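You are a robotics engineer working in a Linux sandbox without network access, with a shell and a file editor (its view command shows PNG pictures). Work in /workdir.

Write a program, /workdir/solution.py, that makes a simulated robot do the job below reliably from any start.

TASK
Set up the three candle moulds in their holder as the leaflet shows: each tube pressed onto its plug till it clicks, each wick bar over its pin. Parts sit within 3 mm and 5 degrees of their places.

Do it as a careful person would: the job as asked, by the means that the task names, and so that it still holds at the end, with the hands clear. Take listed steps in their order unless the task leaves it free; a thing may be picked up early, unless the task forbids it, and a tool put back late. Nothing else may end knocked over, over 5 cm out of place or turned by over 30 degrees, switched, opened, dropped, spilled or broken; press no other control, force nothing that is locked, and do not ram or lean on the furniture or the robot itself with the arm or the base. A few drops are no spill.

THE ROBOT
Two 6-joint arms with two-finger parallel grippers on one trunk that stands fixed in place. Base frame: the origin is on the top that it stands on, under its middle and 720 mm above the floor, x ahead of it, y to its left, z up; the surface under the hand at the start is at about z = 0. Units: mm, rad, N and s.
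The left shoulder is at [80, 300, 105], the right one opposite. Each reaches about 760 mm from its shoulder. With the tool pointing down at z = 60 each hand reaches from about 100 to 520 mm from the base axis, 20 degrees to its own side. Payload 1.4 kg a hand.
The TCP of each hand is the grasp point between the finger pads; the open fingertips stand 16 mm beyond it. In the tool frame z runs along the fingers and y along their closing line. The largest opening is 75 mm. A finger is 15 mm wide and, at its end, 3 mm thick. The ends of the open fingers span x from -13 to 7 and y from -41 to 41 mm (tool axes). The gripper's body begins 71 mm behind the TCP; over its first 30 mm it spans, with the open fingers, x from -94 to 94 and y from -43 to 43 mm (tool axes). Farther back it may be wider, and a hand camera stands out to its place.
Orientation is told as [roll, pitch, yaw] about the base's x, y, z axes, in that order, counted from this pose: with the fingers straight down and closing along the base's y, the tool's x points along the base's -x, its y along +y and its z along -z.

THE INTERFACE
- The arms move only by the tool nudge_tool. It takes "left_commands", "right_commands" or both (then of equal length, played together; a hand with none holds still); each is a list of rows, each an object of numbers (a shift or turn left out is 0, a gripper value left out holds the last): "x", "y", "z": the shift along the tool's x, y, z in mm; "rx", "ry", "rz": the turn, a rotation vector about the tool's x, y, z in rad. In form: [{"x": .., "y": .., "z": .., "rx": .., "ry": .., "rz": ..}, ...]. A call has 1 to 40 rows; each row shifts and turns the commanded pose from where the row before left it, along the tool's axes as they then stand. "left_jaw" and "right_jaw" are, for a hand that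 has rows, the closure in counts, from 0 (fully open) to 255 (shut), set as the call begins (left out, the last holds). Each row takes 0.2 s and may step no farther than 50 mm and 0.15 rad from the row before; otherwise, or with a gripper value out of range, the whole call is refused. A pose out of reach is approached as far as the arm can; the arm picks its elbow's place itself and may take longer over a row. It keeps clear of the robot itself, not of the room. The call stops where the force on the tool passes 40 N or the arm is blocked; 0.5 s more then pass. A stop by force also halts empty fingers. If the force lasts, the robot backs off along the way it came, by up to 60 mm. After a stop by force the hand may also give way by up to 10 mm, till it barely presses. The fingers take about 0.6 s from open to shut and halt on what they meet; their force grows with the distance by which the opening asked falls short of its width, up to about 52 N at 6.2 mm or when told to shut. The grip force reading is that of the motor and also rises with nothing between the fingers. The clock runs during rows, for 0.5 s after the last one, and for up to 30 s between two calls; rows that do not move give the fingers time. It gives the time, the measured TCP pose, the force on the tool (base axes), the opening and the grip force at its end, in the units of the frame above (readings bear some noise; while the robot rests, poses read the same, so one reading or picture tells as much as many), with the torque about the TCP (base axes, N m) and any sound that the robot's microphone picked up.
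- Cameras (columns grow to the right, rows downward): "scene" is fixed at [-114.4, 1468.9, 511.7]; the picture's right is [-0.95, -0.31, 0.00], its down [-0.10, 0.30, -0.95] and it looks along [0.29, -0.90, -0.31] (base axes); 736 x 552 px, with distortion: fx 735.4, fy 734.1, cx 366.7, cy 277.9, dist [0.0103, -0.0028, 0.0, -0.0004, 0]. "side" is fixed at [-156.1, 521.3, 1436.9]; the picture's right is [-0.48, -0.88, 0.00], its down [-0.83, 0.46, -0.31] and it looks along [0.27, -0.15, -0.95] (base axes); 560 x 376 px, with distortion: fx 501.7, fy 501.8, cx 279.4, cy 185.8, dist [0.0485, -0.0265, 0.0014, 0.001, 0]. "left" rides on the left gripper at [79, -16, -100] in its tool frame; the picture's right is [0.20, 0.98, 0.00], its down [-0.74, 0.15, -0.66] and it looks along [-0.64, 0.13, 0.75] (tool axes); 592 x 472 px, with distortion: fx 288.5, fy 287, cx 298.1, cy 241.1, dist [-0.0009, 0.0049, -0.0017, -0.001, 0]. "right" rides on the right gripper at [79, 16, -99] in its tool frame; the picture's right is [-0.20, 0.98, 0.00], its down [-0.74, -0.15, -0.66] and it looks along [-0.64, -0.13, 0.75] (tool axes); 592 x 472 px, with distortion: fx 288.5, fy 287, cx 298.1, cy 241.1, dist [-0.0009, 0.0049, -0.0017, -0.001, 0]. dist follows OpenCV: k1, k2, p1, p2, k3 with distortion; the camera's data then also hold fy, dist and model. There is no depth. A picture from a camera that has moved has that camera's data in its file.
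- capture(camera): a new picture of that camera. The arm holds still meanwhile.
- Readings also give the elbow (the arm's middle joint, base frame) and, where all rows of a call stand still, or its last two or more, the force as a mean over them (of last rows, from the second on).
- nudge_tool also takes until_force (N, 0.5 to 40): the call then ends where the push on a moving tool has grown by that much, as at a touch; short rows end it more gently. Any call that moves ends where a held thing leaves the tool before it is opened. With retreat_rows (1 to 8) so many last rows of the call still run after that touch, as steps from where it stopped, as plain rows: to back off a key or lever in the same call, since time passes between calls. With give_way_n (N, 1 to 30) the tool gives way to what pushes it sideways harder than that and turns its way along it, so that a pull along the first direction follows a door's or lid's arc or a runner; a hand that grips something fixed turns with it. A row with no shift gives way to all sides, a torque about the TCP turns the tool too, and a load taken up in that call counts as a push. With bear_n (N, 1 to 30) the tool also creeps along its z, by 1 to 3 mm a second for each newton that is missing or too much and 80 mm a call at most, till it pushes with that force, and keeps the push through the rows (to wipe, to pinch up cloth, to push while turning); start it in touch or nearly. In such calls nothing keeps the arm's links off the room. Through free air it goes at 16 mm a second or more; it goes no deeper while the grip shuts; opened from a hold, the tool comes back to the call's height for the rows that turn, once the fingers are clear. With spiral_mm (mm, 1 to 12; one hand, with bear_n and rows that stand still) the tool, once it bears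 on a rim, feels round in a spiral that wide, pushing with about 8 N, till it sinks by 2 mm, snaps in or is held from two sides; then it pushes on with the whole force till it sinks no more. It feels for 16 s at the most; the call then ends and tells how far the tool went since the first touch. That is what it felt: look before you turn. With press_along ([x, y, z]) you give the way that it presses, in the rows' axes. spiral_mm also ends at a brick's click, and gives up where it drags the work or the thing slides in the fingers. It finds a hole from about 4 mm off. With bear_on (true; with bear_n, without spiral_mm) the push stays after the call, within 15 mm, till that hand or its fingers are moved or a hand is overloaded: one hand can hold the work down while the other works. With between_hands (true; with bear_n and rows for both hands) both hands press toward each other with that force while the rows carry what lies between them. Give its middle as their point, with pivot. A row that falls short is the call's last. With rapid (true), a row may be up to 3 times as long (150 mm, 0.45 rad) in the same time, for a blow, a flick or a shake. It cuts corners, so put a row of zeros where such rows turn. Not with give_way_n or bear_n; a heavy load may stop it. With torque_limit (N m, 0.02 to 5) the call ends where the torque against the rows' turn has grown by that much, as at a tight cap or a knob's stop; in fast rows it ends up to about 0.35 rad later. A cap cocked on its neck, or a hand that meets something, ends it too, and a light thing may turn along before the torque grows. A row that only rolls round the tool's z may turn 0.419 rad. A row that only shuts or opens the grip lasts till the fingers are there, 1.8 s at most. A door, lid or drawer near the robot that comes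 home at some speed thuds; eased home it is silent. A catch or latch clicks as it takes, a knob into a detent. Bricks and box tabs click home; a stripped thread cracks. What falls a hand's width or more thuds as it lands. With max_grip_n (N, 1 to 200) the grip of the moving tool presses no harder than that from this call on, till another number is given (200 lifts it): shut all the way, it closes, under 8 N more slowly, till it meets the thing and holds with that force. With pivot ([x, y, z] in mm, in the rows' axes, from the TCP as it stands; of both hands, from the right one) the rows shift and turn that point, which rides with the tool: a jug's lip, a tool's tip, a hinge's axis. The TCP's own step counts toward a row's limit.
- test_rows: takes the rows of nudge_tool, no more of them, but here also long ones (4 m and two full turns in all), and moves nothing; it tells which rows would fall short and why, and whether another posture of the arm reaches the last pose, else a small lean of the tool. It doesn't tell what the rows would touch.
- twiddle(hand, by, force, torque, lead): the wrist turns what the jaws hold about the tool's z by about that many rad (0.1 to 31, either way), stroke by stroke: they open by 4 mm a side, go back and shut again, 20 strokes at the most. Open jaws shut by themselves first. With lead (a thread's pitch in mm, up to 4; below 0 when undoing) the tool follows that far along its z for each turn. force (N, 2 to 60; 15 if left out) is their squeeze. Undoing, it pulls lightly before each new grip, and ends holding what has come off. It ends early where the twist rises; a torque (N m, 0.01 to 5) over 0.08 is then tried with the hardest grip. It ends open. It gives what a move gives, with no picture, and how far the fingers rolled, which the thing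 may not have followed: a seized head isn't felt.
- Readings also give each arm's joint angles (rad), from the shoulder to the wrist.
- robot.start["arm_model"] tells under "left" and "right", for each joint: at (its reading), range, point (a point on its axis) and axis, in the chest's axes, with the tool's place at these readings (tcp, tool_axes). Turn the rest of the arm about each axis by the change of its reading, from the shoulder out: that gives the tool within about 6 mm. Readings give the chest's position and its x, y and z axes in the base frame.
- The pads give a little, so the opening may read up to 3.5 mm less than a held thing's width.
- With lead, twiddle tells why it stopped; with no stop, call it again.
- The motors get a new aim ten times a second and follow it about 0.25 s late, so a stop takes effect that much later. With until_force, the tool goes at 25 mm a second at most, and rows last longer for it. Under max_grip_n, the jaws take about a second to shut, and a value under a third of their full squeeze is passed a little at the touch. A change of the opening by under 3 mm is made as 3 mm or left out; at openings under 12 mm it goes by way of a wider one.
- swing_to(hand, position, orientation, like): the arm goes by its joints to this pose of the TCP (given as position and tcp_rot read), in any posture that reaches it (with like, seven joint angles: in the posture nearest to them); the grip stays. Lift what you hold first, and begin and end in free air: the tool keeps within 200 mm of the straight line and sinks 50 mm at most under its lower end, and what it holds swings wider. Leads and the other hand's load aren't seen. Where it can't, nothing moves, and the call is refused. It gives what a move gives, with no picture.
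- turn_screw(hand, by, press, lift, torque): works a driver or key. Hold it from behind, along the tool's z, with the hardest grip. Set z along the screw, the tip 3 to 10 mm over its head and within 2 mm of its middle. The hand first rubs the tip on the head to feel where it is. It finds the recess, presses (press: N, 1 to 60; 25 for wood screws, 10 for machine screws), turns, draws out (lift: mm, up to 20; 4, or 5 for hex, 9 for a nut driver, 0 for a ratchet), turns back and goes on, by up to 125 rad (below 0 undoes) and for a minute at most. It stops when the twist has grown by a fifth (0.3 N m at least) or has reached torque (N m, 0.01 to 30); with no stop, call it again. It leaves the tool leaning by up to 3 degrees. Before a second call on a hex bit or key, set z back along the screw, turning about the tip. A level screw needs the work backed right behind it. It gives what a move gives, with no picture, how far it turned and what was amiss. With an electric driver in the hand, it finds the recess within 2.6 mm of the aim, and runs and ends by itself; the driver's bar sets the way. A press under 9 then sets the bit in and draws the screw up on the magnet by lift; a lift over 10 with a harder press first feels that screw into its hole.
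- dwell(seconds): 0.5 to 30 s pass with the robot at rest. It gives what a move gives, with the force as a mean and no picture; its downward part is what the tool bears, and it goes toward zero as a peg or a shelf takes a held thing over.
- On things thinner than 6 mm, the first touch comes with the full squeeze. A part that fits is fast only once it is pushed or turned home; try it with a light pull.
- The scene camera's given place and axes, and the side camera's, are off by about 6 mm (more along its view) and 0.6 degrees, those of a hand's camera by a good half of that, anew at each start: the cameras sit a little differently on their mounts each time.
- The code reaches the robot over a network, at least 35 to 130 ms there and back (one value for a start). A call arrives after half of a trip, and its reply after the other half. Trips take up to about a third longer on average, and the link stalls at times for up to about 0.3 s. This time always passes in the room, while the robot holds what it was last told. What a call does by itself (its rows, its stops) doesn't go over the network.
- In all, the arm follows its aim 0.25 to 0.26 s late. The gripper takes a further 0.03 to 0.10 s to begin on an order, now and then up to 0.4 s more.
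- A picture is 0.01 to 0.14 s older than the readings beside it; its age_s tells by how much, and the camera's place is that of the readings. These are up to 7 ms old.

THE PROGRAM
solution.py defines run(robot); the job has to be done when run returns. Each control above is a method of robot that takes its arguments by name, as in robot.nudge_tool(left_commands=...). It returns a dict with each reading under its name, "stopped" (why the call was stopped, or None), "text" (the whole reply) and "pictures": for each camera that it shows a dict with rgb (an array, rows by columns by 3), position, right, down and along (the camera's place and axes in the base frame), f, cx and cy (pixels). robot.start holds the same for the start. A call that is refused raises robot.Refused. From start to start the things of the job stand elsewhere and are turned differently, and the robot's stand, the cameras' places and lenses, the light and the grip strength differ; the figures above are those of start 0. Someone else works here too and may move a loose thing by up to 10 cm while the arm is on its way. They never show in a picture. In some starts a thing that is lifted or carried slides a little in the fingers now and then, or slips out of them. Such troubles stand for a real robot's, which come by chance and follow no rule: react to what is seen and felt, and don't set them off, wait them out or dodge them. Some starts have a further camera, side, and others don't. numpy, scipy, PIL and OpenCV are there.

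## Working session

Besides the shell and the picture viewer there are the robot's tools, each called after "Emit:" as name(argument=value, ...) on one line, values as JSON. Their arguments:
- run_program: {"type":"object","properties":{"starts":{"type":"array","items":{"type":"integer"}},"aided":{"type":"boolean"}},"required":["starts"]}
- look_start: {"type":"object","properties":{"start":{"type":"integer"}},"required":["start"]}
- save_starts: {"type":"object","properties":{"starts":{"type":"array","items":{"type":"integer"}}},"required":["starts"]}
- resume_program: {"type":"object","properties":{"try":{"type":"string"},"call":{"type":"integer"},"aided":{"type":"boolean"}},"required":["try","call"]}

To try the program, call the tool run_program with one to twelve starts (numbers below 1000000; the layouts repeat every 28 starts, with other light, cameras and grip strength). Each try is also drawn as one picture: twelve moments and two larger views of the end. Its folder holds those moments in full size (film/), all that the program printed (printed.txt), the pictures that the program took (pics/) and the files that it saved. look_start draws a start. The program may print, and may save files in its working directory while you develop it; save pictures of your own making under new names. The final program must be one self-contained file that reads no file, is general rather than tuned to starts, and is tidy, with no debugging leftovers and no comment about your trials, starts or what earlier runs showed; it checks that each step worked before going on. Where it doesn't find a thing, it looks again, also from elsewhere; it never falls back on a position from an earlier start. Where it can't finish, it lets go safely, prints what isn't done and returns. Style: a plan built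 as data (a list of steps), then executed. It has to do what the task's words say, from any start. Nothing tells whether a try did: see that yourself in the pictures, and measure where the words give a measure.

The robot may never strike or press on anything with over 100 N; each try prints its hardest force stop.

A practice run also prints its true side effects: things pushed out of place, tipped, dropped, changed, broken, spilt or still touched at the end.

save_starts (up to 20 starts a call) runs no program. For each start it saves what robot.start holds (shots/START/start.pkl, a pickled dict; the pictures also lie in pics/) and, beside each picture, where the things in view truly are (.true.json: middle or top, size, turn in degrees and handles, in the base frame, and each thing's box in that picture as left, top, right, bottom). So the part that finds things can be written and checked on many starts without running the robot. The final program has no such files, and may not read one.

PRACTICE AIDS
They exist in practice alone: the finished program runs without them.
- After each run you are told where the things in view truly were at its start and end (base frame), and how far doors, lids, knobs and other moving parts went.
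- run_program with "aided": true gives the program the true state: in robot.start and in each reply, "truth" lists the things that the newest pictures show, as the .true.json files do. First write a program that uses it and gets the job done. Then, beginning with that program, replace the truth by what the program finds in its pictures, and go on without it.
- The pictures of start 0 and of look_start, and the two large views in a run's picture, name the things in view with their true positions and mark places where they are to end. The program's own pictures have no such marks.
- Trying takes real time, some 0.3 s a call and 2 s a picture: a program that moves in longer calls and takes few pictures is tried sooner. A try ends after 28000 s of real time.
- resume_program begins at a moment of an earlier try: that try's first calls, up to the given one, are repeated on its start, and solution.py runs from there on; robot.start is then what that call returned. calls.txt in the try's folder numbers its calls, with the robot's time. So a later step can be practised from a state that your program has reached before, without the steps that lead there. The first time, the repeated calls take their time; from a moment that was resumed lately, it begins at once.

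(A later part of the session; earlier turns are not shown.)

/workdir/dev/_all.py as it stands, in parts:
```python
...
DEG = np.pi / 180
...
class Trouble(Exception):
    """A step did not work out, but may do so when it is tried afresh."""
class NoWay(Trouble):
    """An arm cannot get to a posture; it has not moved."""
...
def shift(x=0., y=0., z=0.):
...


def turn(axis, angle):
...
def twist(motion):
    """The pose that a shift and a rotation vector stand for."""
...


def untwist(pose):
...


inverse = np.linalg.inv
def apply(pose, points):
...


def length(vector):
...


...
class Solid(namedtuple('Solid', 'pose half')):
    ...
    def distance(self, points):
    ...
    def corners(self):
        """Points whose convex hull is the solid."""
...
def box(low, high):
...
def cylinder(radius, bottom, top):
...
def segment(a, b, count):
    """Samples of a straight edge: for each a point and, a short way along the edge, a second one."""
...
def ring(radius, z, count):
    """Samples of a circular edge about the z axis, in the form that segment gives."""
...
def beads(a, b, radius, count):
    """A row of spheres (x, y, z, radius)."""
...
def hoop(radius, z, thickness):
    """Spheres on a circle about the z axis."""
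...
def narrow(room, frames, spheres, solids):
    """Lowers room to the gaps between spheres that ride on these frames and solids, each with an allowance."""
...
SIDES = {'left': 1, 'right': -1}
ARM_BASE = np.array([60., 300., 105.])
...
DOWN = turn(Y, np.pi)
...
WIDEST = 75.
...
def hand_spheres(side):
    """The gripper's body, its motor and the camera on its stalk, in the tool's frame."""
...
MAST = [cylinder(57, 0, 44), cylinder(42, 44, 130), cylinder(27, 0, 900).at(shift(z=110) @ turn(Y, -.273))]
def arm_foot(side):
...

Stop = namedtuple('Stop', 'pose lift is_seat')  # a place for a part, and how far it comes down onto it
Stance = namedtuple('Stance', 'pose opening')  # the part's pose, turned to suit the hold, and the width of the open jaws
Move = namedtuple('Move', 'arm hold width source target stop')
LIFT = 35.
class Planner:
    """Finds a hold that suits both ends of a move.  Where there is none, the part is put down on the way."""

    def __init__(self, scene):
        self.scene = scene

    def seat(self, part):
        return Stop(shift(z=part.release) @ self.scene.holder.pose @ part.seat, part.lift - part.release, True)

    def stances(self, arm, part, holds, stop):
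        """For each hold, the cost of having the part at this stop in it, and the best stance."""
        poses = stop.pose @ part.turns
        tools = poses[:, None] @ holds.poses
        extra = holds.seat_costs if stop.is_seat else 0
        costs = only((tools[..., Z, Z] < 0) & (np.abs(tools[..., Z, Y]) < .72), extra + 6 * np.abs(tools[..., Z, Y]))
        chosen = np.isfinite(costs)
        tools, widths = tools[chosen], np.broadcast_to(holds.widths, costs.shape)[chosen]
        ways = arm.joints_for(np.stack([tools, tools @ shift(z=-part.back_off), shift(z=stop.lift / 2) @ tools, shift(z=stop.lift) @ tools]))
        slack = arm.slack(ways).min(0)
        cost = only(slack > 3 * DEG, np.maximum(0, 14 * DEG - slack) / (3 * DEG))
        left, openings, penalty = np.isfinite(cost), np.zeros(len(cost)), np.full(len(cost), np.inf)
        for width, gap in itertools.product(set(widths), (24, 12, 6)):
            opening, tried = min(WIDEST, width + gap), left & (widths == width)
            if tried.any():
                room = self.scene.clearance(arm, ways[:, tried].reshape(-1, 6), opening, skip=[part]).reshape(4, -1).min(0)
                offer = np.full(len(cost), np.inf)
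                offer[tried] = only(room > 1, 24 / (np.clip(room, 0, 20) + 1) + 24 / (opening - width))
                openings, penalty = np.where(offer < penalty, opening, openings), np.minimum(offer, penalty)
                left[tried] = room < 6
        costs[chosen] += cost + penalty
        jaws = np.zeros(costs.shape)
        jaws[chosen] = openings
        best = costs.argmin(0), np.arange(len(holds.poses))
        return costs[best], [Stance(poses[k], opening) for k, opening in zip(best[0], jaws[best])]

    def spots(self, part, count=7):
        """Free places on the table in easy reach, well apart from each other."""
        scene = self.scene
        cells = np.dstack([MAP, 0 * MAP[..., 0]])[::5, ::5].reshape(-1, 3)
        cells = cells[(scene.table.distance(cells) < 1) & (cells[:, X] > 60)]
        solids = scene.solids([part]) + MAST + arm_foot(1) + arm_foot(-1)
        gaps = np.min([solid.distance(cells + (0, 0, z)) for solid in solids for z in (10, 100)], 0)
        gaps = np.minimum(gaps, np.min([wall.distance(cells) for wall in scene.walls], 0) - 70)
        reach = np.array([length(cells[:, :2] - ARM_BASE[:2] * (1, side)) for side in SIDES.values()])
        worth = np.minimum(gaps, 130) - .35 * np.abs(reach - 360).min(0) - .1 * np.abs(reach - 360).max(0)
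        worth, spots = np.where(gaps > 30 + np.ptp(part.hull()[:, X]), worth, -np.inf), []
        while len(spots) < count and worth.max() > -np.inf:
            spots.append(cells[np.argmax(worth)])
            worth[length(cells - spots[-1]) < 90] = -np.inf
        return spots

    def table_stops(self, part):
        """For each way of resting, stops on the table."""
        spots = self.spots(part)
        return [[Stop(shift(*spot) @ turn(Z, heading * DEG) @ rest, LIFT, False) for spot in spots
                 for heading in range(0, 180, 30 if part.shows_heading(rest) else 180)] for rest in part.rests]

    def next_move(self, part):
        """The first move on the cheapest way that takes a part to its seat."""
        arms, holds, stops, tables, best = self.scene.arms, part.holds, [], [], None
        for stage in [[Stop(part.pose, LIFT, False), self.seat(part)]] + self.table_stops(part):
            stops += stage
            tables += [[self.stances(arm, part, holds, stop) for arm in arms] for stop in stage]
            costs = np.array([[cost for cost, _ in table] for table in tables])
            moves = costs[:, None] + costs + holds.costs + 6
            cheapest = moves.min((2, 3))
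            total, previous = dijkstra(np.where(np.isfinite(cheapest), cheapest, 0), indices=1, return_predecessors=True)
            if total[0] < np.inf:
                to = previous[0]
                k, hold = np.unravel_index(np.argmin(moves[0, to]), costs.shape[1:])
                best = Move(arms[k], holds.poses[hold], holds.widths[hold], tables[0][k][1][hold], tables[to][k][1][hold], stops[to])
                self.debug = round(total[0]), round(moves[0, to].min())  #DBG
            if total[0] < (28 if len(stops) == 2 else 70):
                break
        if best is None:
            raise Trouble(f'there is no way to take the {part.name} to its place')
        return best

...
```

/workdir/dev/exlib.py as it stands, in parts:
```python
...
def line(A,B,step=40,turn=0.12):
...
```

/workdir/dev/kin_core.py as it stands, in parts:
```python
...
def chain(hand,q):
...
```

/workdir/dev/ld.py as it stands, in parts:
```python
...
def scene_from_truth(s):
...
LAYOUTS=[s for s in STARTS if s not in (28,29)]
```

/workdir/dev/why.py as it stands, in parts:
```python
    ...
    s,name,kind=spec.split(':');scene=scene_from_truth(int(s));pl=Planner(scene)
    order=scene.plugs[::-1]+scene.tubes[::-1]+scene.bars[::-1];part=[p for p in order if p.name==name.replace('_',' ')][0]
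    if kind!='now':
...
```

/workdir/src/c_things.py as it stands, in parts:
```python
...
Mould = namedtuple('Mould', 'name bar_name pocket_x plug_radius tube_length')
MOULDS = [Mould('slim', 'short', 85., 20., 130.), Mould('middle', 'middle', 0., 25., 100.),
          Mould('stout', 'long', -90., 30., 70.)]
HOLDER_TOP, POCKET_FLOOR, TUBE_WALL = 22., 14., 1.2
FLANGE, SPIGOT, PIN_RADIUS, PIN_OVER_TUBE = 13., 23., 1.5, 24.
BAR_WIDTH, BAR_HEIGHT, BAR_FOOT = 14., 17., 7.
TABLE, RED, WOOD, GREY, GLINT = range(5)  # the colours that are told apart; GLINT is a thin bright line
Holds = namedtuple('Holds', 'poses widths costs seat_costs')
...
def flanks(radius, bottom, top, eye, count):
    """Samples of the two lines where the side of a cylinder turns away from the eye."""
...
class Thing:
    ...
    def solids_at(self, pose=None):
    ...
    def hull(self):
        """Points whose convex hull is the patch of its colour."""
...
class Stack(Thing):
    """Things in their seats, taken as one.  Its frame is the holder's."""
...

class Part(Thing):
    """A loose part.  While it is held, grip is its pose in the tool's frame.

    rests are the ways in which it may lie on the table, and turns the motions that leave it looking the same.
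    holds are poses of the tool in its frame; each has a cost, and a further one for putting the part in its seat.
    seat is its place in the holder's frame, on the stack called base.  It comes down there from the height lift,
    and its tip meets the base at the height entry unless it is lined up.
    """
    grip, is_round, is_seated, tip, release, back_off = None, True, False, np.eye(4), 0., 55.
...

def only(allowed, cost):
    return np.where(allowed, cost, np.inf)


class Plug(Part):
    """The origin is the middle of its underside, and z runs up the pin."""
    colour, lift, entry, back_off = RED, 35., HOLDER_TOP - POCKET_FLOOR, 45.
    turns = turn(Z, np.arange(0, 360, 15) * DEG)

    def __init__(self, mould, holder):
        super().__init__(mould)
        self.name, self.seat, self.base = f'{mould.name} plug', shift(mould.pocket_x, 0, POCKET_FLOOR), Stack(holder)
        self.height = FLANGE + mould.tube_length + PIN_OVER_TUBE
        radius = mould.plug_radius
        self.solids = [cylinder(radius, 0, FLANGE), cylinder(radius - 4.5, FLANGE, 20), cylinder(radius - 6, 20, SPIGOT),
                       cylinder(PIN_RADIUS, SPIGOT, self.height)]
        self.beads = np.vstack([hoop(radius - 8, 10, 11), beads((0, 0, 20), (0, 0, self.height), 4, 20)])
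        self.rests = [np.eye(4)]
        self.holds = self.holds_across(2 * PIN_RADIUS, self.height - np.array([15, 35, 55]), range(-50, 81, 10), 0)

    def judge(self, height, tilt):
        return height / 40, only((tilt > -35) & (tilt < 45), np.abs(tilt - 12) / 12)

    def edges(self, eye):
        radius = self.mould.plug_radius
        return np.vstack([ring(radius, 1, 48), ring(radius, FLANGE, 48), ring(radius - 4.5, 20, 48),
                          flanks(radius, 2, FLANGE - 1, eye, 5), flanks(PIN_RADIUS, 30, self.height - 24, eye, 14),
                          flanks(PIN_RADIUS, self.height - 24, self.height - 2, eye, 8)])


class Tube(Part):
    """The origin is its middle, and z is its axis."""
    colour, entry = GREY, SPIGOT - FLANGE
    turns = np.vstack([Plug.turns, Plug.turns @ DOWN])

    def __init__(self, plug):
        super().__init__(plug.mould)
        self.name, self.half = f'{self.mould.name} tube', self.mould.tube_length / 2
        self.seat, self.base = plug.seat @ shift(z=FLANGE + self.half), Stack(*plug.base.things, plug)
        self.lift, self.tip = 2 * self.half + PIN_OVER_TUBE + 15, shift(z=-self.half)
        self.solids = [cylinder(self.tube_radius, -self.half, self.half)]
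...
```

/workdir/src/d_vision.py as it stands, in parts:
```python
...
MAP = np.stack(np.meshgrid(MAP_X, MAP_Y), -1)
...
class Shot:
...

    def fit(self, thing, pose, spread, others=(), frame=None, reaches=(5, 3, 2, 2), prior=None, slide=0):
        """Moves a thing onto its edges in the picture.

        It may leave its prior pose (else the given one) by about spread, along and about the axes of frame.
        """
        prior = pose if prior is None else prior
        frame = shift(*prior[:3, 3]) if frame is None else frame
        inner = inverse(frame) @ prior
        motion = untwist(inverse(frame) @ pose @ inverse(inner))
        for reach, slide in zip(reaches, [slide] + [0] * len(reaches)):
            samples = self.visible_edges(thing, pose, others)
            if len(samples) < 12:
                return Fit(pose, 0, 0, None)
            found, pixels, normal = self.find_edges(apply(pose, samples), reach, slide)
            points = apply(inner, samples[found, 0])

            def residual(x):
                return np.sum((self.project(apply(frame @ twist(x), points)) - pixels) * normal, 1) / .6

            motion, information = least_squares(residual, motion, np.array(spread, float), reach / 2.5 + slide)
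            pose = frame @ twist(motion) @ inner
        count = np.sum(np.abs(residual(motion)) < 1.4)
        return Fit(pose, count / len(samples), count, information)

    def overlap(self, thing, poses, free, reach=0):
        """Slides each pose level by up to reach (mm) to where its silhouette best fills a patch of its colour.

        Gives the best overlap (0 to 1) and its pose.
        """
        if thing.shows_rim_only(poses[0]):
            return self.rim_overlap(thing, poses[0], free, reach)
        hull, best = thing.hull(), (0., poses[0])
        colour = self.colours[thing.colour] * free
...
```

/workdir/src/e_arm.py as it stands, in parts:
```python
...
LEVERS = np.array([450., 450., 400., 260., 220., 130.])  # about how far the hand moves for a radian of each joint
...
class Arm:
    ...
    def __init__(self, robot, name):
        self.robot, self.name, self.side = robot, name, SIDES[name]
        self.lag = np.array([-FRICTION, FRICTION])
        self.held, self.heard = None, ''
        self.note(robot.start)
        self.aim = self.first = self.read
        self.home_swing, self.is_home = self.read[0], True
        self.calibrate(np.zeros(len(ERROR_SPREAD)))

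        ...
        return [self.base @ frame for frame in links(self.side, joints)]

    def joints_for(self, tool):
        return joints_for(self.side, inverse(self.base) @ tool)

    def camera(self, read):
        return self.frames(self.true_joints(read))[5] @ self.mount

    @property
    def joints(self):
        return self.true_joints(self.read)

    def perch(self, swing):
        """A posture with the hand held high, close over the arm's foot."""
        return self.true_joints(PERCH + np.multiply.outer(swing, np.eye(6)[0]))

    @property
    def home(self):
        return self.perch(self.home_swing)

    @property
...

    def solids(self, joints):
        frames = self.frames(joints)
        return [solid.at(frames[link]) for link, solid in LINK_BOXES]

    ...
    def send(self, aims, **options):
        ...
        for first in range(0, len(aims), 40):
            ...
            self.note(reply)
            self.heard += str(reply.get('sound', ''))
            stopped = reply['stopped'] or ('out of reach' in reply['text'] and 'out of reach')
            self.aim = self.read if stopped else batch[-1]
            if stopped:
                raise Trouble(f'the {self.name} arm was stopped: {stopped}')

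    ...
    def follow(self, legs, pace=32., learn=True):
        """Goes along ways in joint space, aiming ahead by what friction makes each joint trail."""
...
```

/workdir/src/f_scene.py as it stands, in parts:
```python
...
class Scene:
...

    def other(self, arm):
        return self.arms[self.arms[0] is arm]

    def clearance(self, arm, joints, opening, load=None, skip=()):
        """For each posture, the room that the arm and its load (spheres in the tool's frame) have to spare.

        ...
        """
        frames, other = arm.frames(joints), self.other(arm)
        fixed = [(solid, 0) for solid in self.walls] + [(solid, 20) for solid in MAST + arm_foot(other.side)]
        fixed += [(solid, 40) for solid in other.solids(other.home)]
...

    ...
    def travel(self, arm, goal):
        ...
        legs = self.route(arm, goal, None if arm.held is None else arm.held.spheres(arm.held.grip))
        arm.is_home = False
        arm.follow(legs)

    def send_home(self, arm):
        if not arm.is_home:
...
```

```bash
cd /workdir && grep holder runs/010_start4/printed.txt; python3 - <<'E'
p='src/c_things.py';s=open(p).read()
s=s.replace("""MOULDS = [Mould('slim', 'short', 85., 20., 130.), Mould('middle', 'middle', 0., 25., 100.),
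          Mould('stout', 'long', -90., 30., 70.)]""","""MOULDS = [Mould('stout', 'long', -90., 30., 70.), Mould('middle', 'middle', 0., 25., 100.),
          Mould('slim', 'short', 85., 20., 130.)]""")
a=s.index('class Part(Thing):')
s=s[:a]+'''def only(allowed, cost):
    return np.where(allowed, cost, np.inf)


def joined(*holds):
    return Holds(*map(np.concatenate, zip(*holds)))


class Part(Thing):
    """A loose part.  While it is held, grip is its pose in the tool's frame.

    rests are the ways in which it may lie on the table, and turns the motions that leave it looking the same.
    holds are poses of the tool in its frame; each has a cost, and a further one for putting the part in its seat.
    askew are errors of its pose that the closing fingers put right, each with a cost.
    seat is its place in the holder's frame, on the stack called base.  It comes down there from the height lift,
    its tip meets the base at the height entry unless it is lined up, and it is let go at the height release.
    """
    grip, is_round, is_seated, is_upset = None, True, False, False
    tip, release, back_off, askew = np.eye(4), 0., 55., [(np.eye(4), 0.)]

    def __init__(self, mould):
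        self.mould, self.tube_radius = mould, mould.plug_radius - 2.3

    def holds_across(self, width, heights, tilts, ahead, frame=np.eye(4), cost=0.):
        """The fingers close on the frame's z axis, this far beyond the TCP, and lean away from the camera by the tilt."""
        height, tilt = np.array(list(itertools.product(heights, tilts))).T
        poses = frame @ shift(z=height) @ turn(Y, -tilt * DEG) @ DOWN @ shift(z=-ahead)
        room = np.full(len(poses), 50.)
        for side in SIDES.values():
            narrow(room, poses, hand_spheres(side), [(solid, 0) for solid in self.solids])
        costs, seat_costs = self.judge(height, tilt)
        return Holds(*(column[room > 3] for column in (poses, np.full(len(poses), width), costs + cost, seat_costs + cost)))

    def resting(self, rotation):
        """Its pose on the table when it is turned so."""
        return shift(z=-min(solid.corners()[:, Z].min() for solid in self.solids_at(rotation))) @ rotation

    def upset(self):
        """From now on it may also lie as it would after a fall."""
        if not self.is_upset:
            rests, holds = self.fallen()
            self.rests, self.holds, self.is_upset = self.rests + rests, joined(self.holds, *holds), True

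    def fallen(self):
        return [], []

    def spheres(self, pose):
        return np.c_[apply(pose, self.beads[:, :3]), self.beads[:, 3]]

    def shows_heading(self, pose):
        """Whether a turn about the vertical changes it."""
        return not self.is_round or abs(pose[Z, Z]) < .9

    def rested(self, pose):
        """The nearest pose in which it rests on the table."""
        rests = (np.array(self.rests)[:, None] @ self.turns).reshape(-1, 4, 4)
        rest = rests[np.argmax(rests[:, Z, :3] @ pose[Z, :3])]
        (a, b), (c, d) = (pose @ inverse(rest))[:2, :2]
        return shift(*pose[:2, 3]) @ turn(Z, np.arctan2(c - b, a + d)) @ rest


class Plug(Part):
    """The origin is the middle of its underside, and z runs up the pin."""
    colour, lift, entry, back_off = RED, 35., HOLDER_TOP - POCKET_FLOOR, 45.
    turns = turn(Z, np.arange(0, 360, 15) * DEG)

    def __init__(self, mould, holder):
        super().__init__(mould)
        self.name, self.seat, self.base = f'{mould.name} plug', shift(mould.pocket_x, 0, POCKET_FLOOR), Stack(holder)
        self.height = FLANGE + mould.tube_length + PIN_OVER_TUBE
        radius = mould.plug_radius
        self.solids = [cylinder(radius, 0, FLANGE), cylinder(radius - 4.5, FLANGE, 20), cylinder(radius - 6, 20, SPIGOT),
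                       cylinder(PIN_RADIUS, SPIGOT, self.height)]
        self.beads = np.vstack([hoop(radius - 8, 10, 11), beads((0, 0, 20), (0, 0, self.height), 4, 20)])
        self.rests = [np.eye(4)]
        self.holds = self.holds_across(2 * PIN_RADIUS, self.height - np.array([15, 35, 55]), range(-50, 81, 10), 0)

    def fallen(self):
        lying = self.resting(turn(Y, np.pi / 2 + np.arctan2(self.mould.plug_radius - 1, self.height - FLANGE)))
        return [lying, turn(Z, np.pi) @ lying], [self.holds_across(2 * PIN_RADIUS, [46], range(-90, 91, 10), 8, cost=3)]

    def judge(self, height, tilt):
        return height / 40, only((tilt > -35) & (tilt < 55), np.abs(tilt - 12) / 12)

    def edges(self, eye):
        radius = self.mould.plug_radius
        return np.vstack([ring(radius, 1, 48), ring(radius, FLANGE, 48), ring(radius - 4.5, 20, 48),
                          flanks(radius, 2, FLANGE - 1, eye, 5), flanks(PIN_RADIUS, 30, self.height - 5, eye, 22)])


class Tube(Part):
    """The origin is its middle, and z is its axis."""
    colour, entry = GREY, SPIGOT - FLANGE
    turns = np.vstack([Plug.turns, Plug.turns @ DOWN])

    def __init__(self, plug):
        super().__init__(plug.mould)
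        self.name, self.half = f'{self.mould.name} tube', self.mould.tube_length / 2
        self.seat, self.base = plug.seat @ shift(z=FLANGE + self.half), Stack(*plug.base.things, plug)
        self.lift, self.tip = 2 * self.half + PIN_OVER_TUBE + 15, shift(z=-self.half)
        self.solids = [cylinder(self.tube_radius, -self.half, self.half)]
        self.beads = np.vstack([hoop(self.tube_radius - 6, z, 8) for z in np.linspace(5 - self.half, self.half - 5, 9)])
        self.rests = [self.resting(np.eye(4)), self.resting(turn(Y, np.pi / 2))]
        self.holds = joined(self.holds_across(2 * self.tube_radius, np.arange(self.half - 20, -4, -10.), range(-90, 91, 8), 4),
                            self.holds_across(2 * self.tube_radius, [0, self.half - 20], range(-90, 91, 15), 12, cost=12))

    def judge(self, height, tilt):
        return np.abs(height) / 40, only((tilt > 0) & (tilt < 65), np.abs(tilt - 14) / 6 + np.maximum(0, tilt - 40))

    def shows_rim_only(self, pose):
        """Standing, its side mirrors the table."""
        return not self.shows_heading(pose)

    def edges(self, eye):
        return np.vstack([ring(self.tube_radius - wall, z, 48) for z in (-self.half, self.half) for wall in (0, TUBE_WALL)]
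                         + [flanks(self.tube_radius, 2 - self.half, self.half - 2, eye, 30)])


class Bar(Part):
    """The origin lies under the hole, level with the soles of its feet, and x runs along it."""
    colour, is_round, lift, entry, release, back_off = WOOD, False, PIN_OVER_TUBE + 14, PIN_OVER_TUBE, 3., 32.
    turns, tip = turn(Z, np.array([0, np.pi])), shift(z=BAR_FOOT)
    askew = [(shift(z=12) @ turn(Z, yaw * DEG) @ turn(X, roll * DEG) @ shift(z=-12), 9. * (abs(yaw) + abs(roll)) / 20)
             for yaw in (0, -24, 24) for roll in (0, -18, 18)]

    def __init__(self, plug, tube):
        super().__init__(plug.mould)
        self.name, self.span = f'{self.mould.bar_name} bar', 2 * self.mould.plug_radius + 14
        self.seat, self.base = tube.seat @ shift(z=tube.half - BAR_FOOT), Stack(plug, tube)
        x, y = self.span / 2, BAR_WIDTH / 2
        self.solids = [box((-x, -y, BAR_FOOT), (x, y, BAR_HEIGHT)),
                       box((-x, -y, 0), (8 - x, y, BAR_FOOT)), box((x - 8, -y, 0), (x, y, BAR_FOOT))]
        self.beads = beads((6 - x, 0, 9), (x - 6, 0, 9), 11, 8)
        self.rests = [np.eye(4)]
        profile = [(-x, 0), (-x, BAR_HEIGHT), (x, BAR_HEIGHT), (x, 0), (x - 8, 0), (x - 8, BAR_FOOT), (8 - x, BAR_FOOT), (8 - x, 0)]
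        lines = [((a[0], side, a[1]), (b[0], side, b[1])) for side in (-y, y) for a, b in zip(profile, np.roll(profile, 1, 0))]
        lines += [((a[0], -y, a[1]), (a[0], y, a[1])) for a in profile]
        self.samples = np.vstack([segment(a, b, int(length(np.subtract(a, b)) ** .5 * 2)) for a, b in lines]
                                 + [ring(2.3, z, 12) for z in (BAR_FOOT, BAR_HEIGHT)])
        self.fits_lengthwise, tilts = self.span < WIDEST - 8, range(-50, 66, 5)
        self.holds = self.holds_across(BAR_WIDTH, [15], tilts, 10)
        if self.fits_lengthwise:
            self.holds = joined(self.holds, self.holds_across(self.span, [12], tilts, 10, turn(Z, np.pi / 2)))

    def fallen(self):
        """It is turned upright about its length if the fingers span that, and else by standing it on one end."""
        tilts, middle = range(-165, 181, 15), shift(z=BAR_HEIGHT / 2 + 1)
        if self.fits_lengthwise:
            holds = [self.holds_across(self.span, [0], tilts, 11, middle @ turn(Z, np.pi / 2), 3)]
        else:
            holds = [self.holds_across(BAR_WIDTH, [0], tilts, 11, middle, 3),
                     self.holds_across(BAR_HEIGHT - BAR_FOOT, [0], tilts, 12, shift(z=12) @ turn(X, np.pi / 2), 3)]
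        rotations = [turn(axis, angle * DEG) for axis, angle in ((X, 90), (X, -90), (Y, 90), (Y, -90), (X, 180))]
        return [self.resting(rotation) for rotation in rotations], holds

    def judge(self, height, tilt):
        return np.minimum(np.abs(tilt - 10) / 15, 4), only(np.abs(tilt) < 66, 0)

    def edges(self, eye):
        return self.samples


'''
open(p,'w').write(s)

p='src/e_arm.py';s=open(p).read()
s=s.replace("reply.get('sound', '')","reply.get('heard', '')").replace("self.held, self.heard = None, ''","self.held, self.held_width, self.heard = None, 0., ''")
s=s.replace("""    def solids(self, joints):""","""    @property
    def has_dropped(self):
        return self.held is not None and self.opening < self.held_width / 3

    def solids(self, joints):""")
s=s.replace("""            if stopped:
                raise""","""            if self.has_dropped:
                raise Trouble(f'the {self.held.name} has slipped out of the fingers')
            if stopped:
                raise""")
open(p,'w').write(s)

p='src/d_vision.py';s=open(p).read()
s=s.replace("""    def overlap(self""","""    def best_fit(self, thing, pose, spread, others, frame, tries):
        \"\"\"Fits from the given pose and, as long as no fit is good, from others round it.\"\"\"
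        best = self.fit(thing, pose, spread, others, frame, (2, 3, 2, 2), slide=12)
        for motion in np.random.default_rng(0).normal(size=(tries, 6)) * spread * np.linspace(1, 4, tries)[:, None]:
            if best.support > .77:
                break
            fit = self.fit(thing, frame @ twist(motion) @ inverse(frame) @ pose, spread, others, frame, (2, 3, 2, 2), slide=12)
            if fit.support * fit.count > 1.12 * best.support * best.count:
                best = fit
        return best

    def overlap(self""")
s=s.replace("reaches=(5, 3, 2, 2), prior=None, slide=0):","reaches=(5, 3, 2, 2), slide=0):")
s=s.replace("""        It may leave its prior pose (else the given one) by about spread, along and about the axes of frame.
        \"\"\"
        prior = pose if prior is None else prior
        frame = shift(*prior[:3, 3]) if frame is None else frame
        inner = inverse(frame) @ prior
        motion = untwist(inverse(frame) @ pose @ inverse(inner))
""","""        It may leave the given pose by about spread, along and about the axes of frame.
        \"\"\"
        frame = shift(*pose[:3, 3]) if frame is None else frame
        inner, motion = inverse(frame) @ pose, np.zeros(6)
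""")
open(p,'w').write(s)

p='src/f_scene.py';s=open(p).read()
s=s.replace("[(solid, 20) for solid in MAST + arm_foot(other.side)]","[(solid, 10) for solid in MAST + arm_foot(other.side)]")
s=s.replace("""    def other(self, arm):""","""    @contextlib.contextmanager
    def foreseeing(self, part):
        \"\"\"For a while, the scene is as it will be when this part's turn comes.\"\"\"
        poses = {each: each.pose for each in self.parts[:self.parts.index(part)]}
        for each in poses:
            each.pose = self.holder.pose @ each.seat
        try:
            yield
        finally:
            for each, pose in poses.items():
                each.pose = pose

    def other(self, arm):""")
s=s.replace("""        arm.is_home = False
        arm.follow(legs)
""","""        arm.is_home = False
        arm.follow(legs)
        return legs
""")
open(p,'w').write(s)
E
cat > src/i_planner.py <<'E'
# ---------------------------------------------------------------- choosing how to take a part, and where to put it

Stop = namedtuple('Stop', 'pose lift is_seat')  # a place for a part, and how far it comes down onto it
Stance = namedtuple('Stance', 'pose askew opening')  # the part's pose, turned to suit a hold, and how the jaws meet it
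Move = namedtuple('Move', 'arm hold width source target stop')
LIFT = 35.


class Planner:
    """Finds a hold that suits both ends of a move.  Where there is none, the part is put down on the way."""

    def __init__(self, scene):
        self.scene = scene

    def seat(self, part):
        return Stop(shift(z=part.release) @ self.scene.holder.pose @ part.seat, part.lift - part.release, True)

    def source(self, part):
        """Where a part is, and how far it has to be lifted to come free."""
        is_near_seat = length((part.pose - self.scene.holder.pose @ part.seat)[:2, 3]) < 12
        return Stop(part.pose, part.lift if is_near_seat else LIFT, False)

    def stances(self, arm, part, holds, stop, askew=Part.askew, daring=0.):
        """For each hold, the cost of having the part at this stop in it, and the best stance."""
        choices = [(stop.pose @ symmetry, error, cost) for symmetry in part.turns for error, cost in askew]
        poses, errors, extra = map(np.array, zip(*choices))
        tools = (poses @ errors)[:, None] @ holds.poses
        costs = extra[:, None] + (holds.seat_costs if stop.is_seat else 0) + 6 * np.abs(tools[..., Z, Y])
        costs = only((tools[..., Z, Z] < 0) & (np.abs(tools[..., Z, Y]) < .72), costs)
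        costs[extra > 0] += only(holds.widths < 20, 0)
        chosen = np.isfinite(costs)
        tools, widths = tools[chosen], np.broadcast_to(holds.widths, costs.shape)[chosen]
        widths = widths + np.broadcast_to(12 * (extra[:, None] > 0), costs.shape)[chosen]
        ways = arm.joints_for(np.stack([tools, tools @ shift(z=-part.back_off), shift(z=stop.lift / 2) @ tools, shift(z=stop.lift) @ tools]))
        slack = arm.slack(ways).min(0) / DEG + daring / 2
        cost = only(slack > 3, np.maximum(0, 14 - slack) / 3)
        left, openings, penalty = np.isfinite(cost), np.zeros(len(cost)), np.full(len(cost), np.inf)
        for width, gap in itertools.product(set(widths), (24, 12, 6)):
            opening, tried = min(WIDEST, width + gap), left & (widths == width)
            if tried.any():
                room = self.scene.clearance(arm, ways[:, tried].reshape(-1, 6), opening, skip=[part]).reshape(4, -1).min(0)
                offer = np.full(len(cost), np.inf)
                offer[tried] = only(room + daring > 1, 24 / (np.clip(room, 0, 20) + 1) + 24 / (opening - width) - 4 * np.minimum(room, 0))
                openings, penalty = np.where(offer < penalty, opening, openings), np.minimum(offer, penalty)
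                left[tried] = room < 6
        costs[chosen] += cost + penalty
        jaws = np.zeros(costs.shape)
        jaws[chosen] = openings
        best = costs.argmin(0), np.arange(len(holds.poses))
        return costs[best], [Stance(poses[k], errors[k], opening) for k, opening in zip(best[0], jaws[best])]

    def ease(self, part, stop):
        """The cost of the best hold on a part at a stop."""
        return min((self.stances(arm, part, part.holds, stop)[0] + part.holds.costs).min() for arm in self.scene.arms)

    def spots(self, part, count=7):
        """Free places on the table in easy reach, well apart from each other."""
        scene = self.scene
        cells = np.dstack([MAP, 0 * MAP[..., 0]])[::5, ::5].reshape(-1, 3)
        cells = cells[(scene.table.distance(cells) < 1) & (cells[:, X] > 60)]
        solids = scene.solids([part]) + MAST + arm_foot(1) + arm_foot(-1)
        gaps = np.min([solid.distance(cells + (0, 0, z)) for solid in solids for z in (10, 100)], 0)
        gaps = np.minimum(gaps, np.min([wall.distance(cells) for wall in scene.walls], 0) - 70)
        reach = np.array([length(cells[:, :2] - ARM_BASE[:2] * (1, side)) for side in SIDES.values()])
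        worth = np.minimum(gaps, 130) - .35 * np.abs(reach - 360).min(0) - .1 * np.abs(reach - 360).max(0)
        worth, spots = np.where(gaps > 40 + np.ptp(part.hull(), axis=0).max() / 2, worth, -np.inf), []
        while len(spots) < count and worth.max() > -np.inf:
            spots.append(cells[np.argmax(worth)])
            worth[length(cells - spots[-1]) < 90] = -np.inf
        return spots

    def table_stops(self, part):
        """For each way of resting, stops on the table."""
        spots = self.spots(part)
        return [[Stop(shift(*spot) @ turn(Z, heading * DEG) @ rest, LIFT, False) for spot in spots
                 for heading in range(0, 180, 30 if part.shows_heading(rest) else 180)] for rest in part.rests]

    def next_move(self, part, goals):
        """The first move on the cheapest way that takes a part to one of these stops."""
        arms, holds, stops, best = self.scene.arms, part.holds, [self.source(part)], None
        for askew, daring in ((Part.askew, 0), (part.askew, 0), (part.askew, 4)):
            tables = [[self.stances(arm, part, holds, stops[0], askew, daring) for arm in arms]]
            easiest = min(cost.min() for cost, _ in tables[0])
            if easiest < 12 + 15 * (len(askew) > 1):
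                break
        for stage, enough in zip([goals] + self.table_stops(part), itertools.chain([22], itertools.repeat(50))):
            stops += stage
            tables += [[self.stances(arm, part, holds, stop) for arm in arms] for stop in stage]
            costs = np.array([[cost for cost, _ in table] for table in tables])
            moves = costs[:, None] + costs + holds.costs + 6
            cheapest = moves.min((2, 3))
            total, previous, _ = dijkstra(np.where(np.isfinite(cheapest), cheapest, 0), indices=range(1, len(goals) + 1),
                                          return_predecessors=True, min_only=True)
            if total[0] < np.inf:
                to = previous[0]
                k, hold = np.unravel_index(np.argmin(moves[0, to]), costs.shape[1:])
                best = Move(arms[k], holds.poses[hold], holds.widths[hold], tables[0][k][1][hold], tables[to][k][1][hold], stops[to])
                self.debug = round(total[0]), round(moves[0, to].min())  #DBG
            if total[0] < easiest + enough or easiest == np.inf:
                break
        if best is None:
            raise Trouble(f'there is no way to take the {part.name} to its place')
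        return best

    def open_stops(self, part):
        """Stops on the table from which a part will be easy to take when its turn comes."""
        stops = self.table_stops(part)[0]
        with self.scene.foreseeing(part):
            return [stop for stop in stops if self.ease(part, stop) < 7]

    def move_as_held(self, arm, stops):
        """The cheapest move that takes the held part, just as it sits in the fingers, to one of these stops."""
        part = arm.held
        holds = Holds(inverse(part.grip)[None], np.array([arm.held_width]), 0, 0)
        offers = []
        for stop in stops:
            (cost,), (stance,) = self.stances(arm, part, holds, stop, daring=4)
            change = length((arm.joints_for(shift(z=stop.lift) @ stance.pose @ holds.poses[0]) - arm.joints) * LEVERS)
            offers += [(cost + change / 100, Move(arm, holds.poses[0], arm.held_width, None, stance, stop))] * int(cost < np.inf)
        if not offers:
            raise NoWay(f'the {part.name} cannot be put down as it is held')
        return min(offers, key=lambda offer: offer[0])[1]


E
cat > dev/p1.py <<'E'
from ld import *
from multiprocessing import Pool
def tilt(m): return np.arcsin(-m.hold[2,0])/DEG
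def desc(m): return f"{m.arm.name[0]}w{m.width:.0f}t{tilt(m):.0f}"+('*' if not np.allclose(m.source.askew,np.eye(4)) else '')
def one(s):
    scene=scene_from_truth(s);pl=Planner(scene);line=[];T=time.time();n=0
    for p in scene.parts:
        with scene.foreseeing(p): later=pl.ease(p,pl.source(p))
        if later>14 and pl.ease(p,pl.source(p))<later-4:
            try: m=pl.next_move(p,pl.open_stops(p));line.append(f'ASIDE {p.name} {later:.0f} c{pl.debug[0]} {desc(m)}');p.pose=m.stop.pose;n+=1
            except Trouble: line.append('ASIDE FAIL '+p.name)
    for p in scene.parts:
        out=[];cost=None;at=p.pose[:2,3].round()
        for _ in range(4):
            try: m=pl.next_move(p,[pl.seat(p)])
            except Trouble:
                out.append('FAIL-'+('seat' if pl.ease(p,pl.source(p))<np.inf else 'source'));p.pose=pl.seat(p).pose;cost=999;break
            cost=cost or pl.debug[0];n+=1
            out.append(desc(m))
            p.pose=m.stop.pose
            if m.stop.is_seat: break
        if cost>45 or len(out)>2 or '*' in out[0] or (isinstance(p,Tube) and tilt(m)>40): line.append(f'{p.name}{at} c{cost} '+'>'.join(out))
    return f'{s} ({time.time()-T:.0f}s, {n}) '+' | '.join(line)
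if __name__=='__main__':
    with Pool(2) as pool:
        for r in pool.imap(one,[int(a) for a in sys.argv[1:]] or LAYOUTS): print(r,flush=True)
E
sed -i 's/scene.plugs\[::-1\]+scene.tubes\[::-1\]+scene.bars\[::-1\]/scene.parts/' dev/why.py
OMP_NUM_THREADS=1 OPENBLAS_NUM_THREADS=1 python3 dev/p1.py
```

```text
holder [372.65 187.78   0.     0.     0.     0.79] leaflet [700.   108.     0.    -0.    -0.    -2.18] shots 21
0 (8s, 13) 
1 (11s, 14) ASIDE long bar inf c15 lw14t20
2 (8s, 13) 
3 (15s, 13) slim tube[ 118. -138.] c51 rw35t-90>rw35t54
4 (7s, 12) slim tube[399. 119.] c54 rw35t-60>lw35t38
5 (6s, 12) 
6 (6s, 12) 
7 (5s, 11) stout tube[226.   5.] c23 rw55t46
9 (12s, 14) stout tube[ 143. -165.] c24 rw55t46
10 (6s, 12) 
11 (11s, 12) ASIDE middle bar inf c13 lw14t10 | middle tube[ 86. 113.] c25 lw45t46
12 (8s, 12) ASIDE long bar inf c14 lw14t10 | stout tube[128.  85.] c23 lw55t46 | middle tube[276. -27.] c33 rw45t46
13 (10s, 14) 
14 (5s, 12) 
15 (5s, 11) stout tube[ 267. -180.] c23 rw55t46 | middle tube[  64. -113.] c25 rw45t46
16 (4s, 11) stout tube[316. 275.] c23 lw55t46
17 (5s, 12) 
18 (7s, 13) stout plug[746. -38.] c46 rw3t80>lw3t10 | slim tube[ 207. -205.] c36 rw35t54
19 (5s, 11) 
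20 (6s, 12) 
21 (6s, 12) 
22 (5s, 11) middle tube[ 318. -204.] c25 rw45t46
23 (5s, 11) stout tube[278. 284.] c24 lw55t46
24 (12s, 12) ASIDE long bar inf c14 lw14t15 | stout tube[142. 113.] c35 lw55t86>lw55t46
25 (6s, 12) 
26 (7s, 13) 
27 (9s, 13) 
36 (7s, 13) slim tube[114. -79.] c38 lw35t-58>lw35t46 | long bar[  31. -152.] c27 rw14t10*
```

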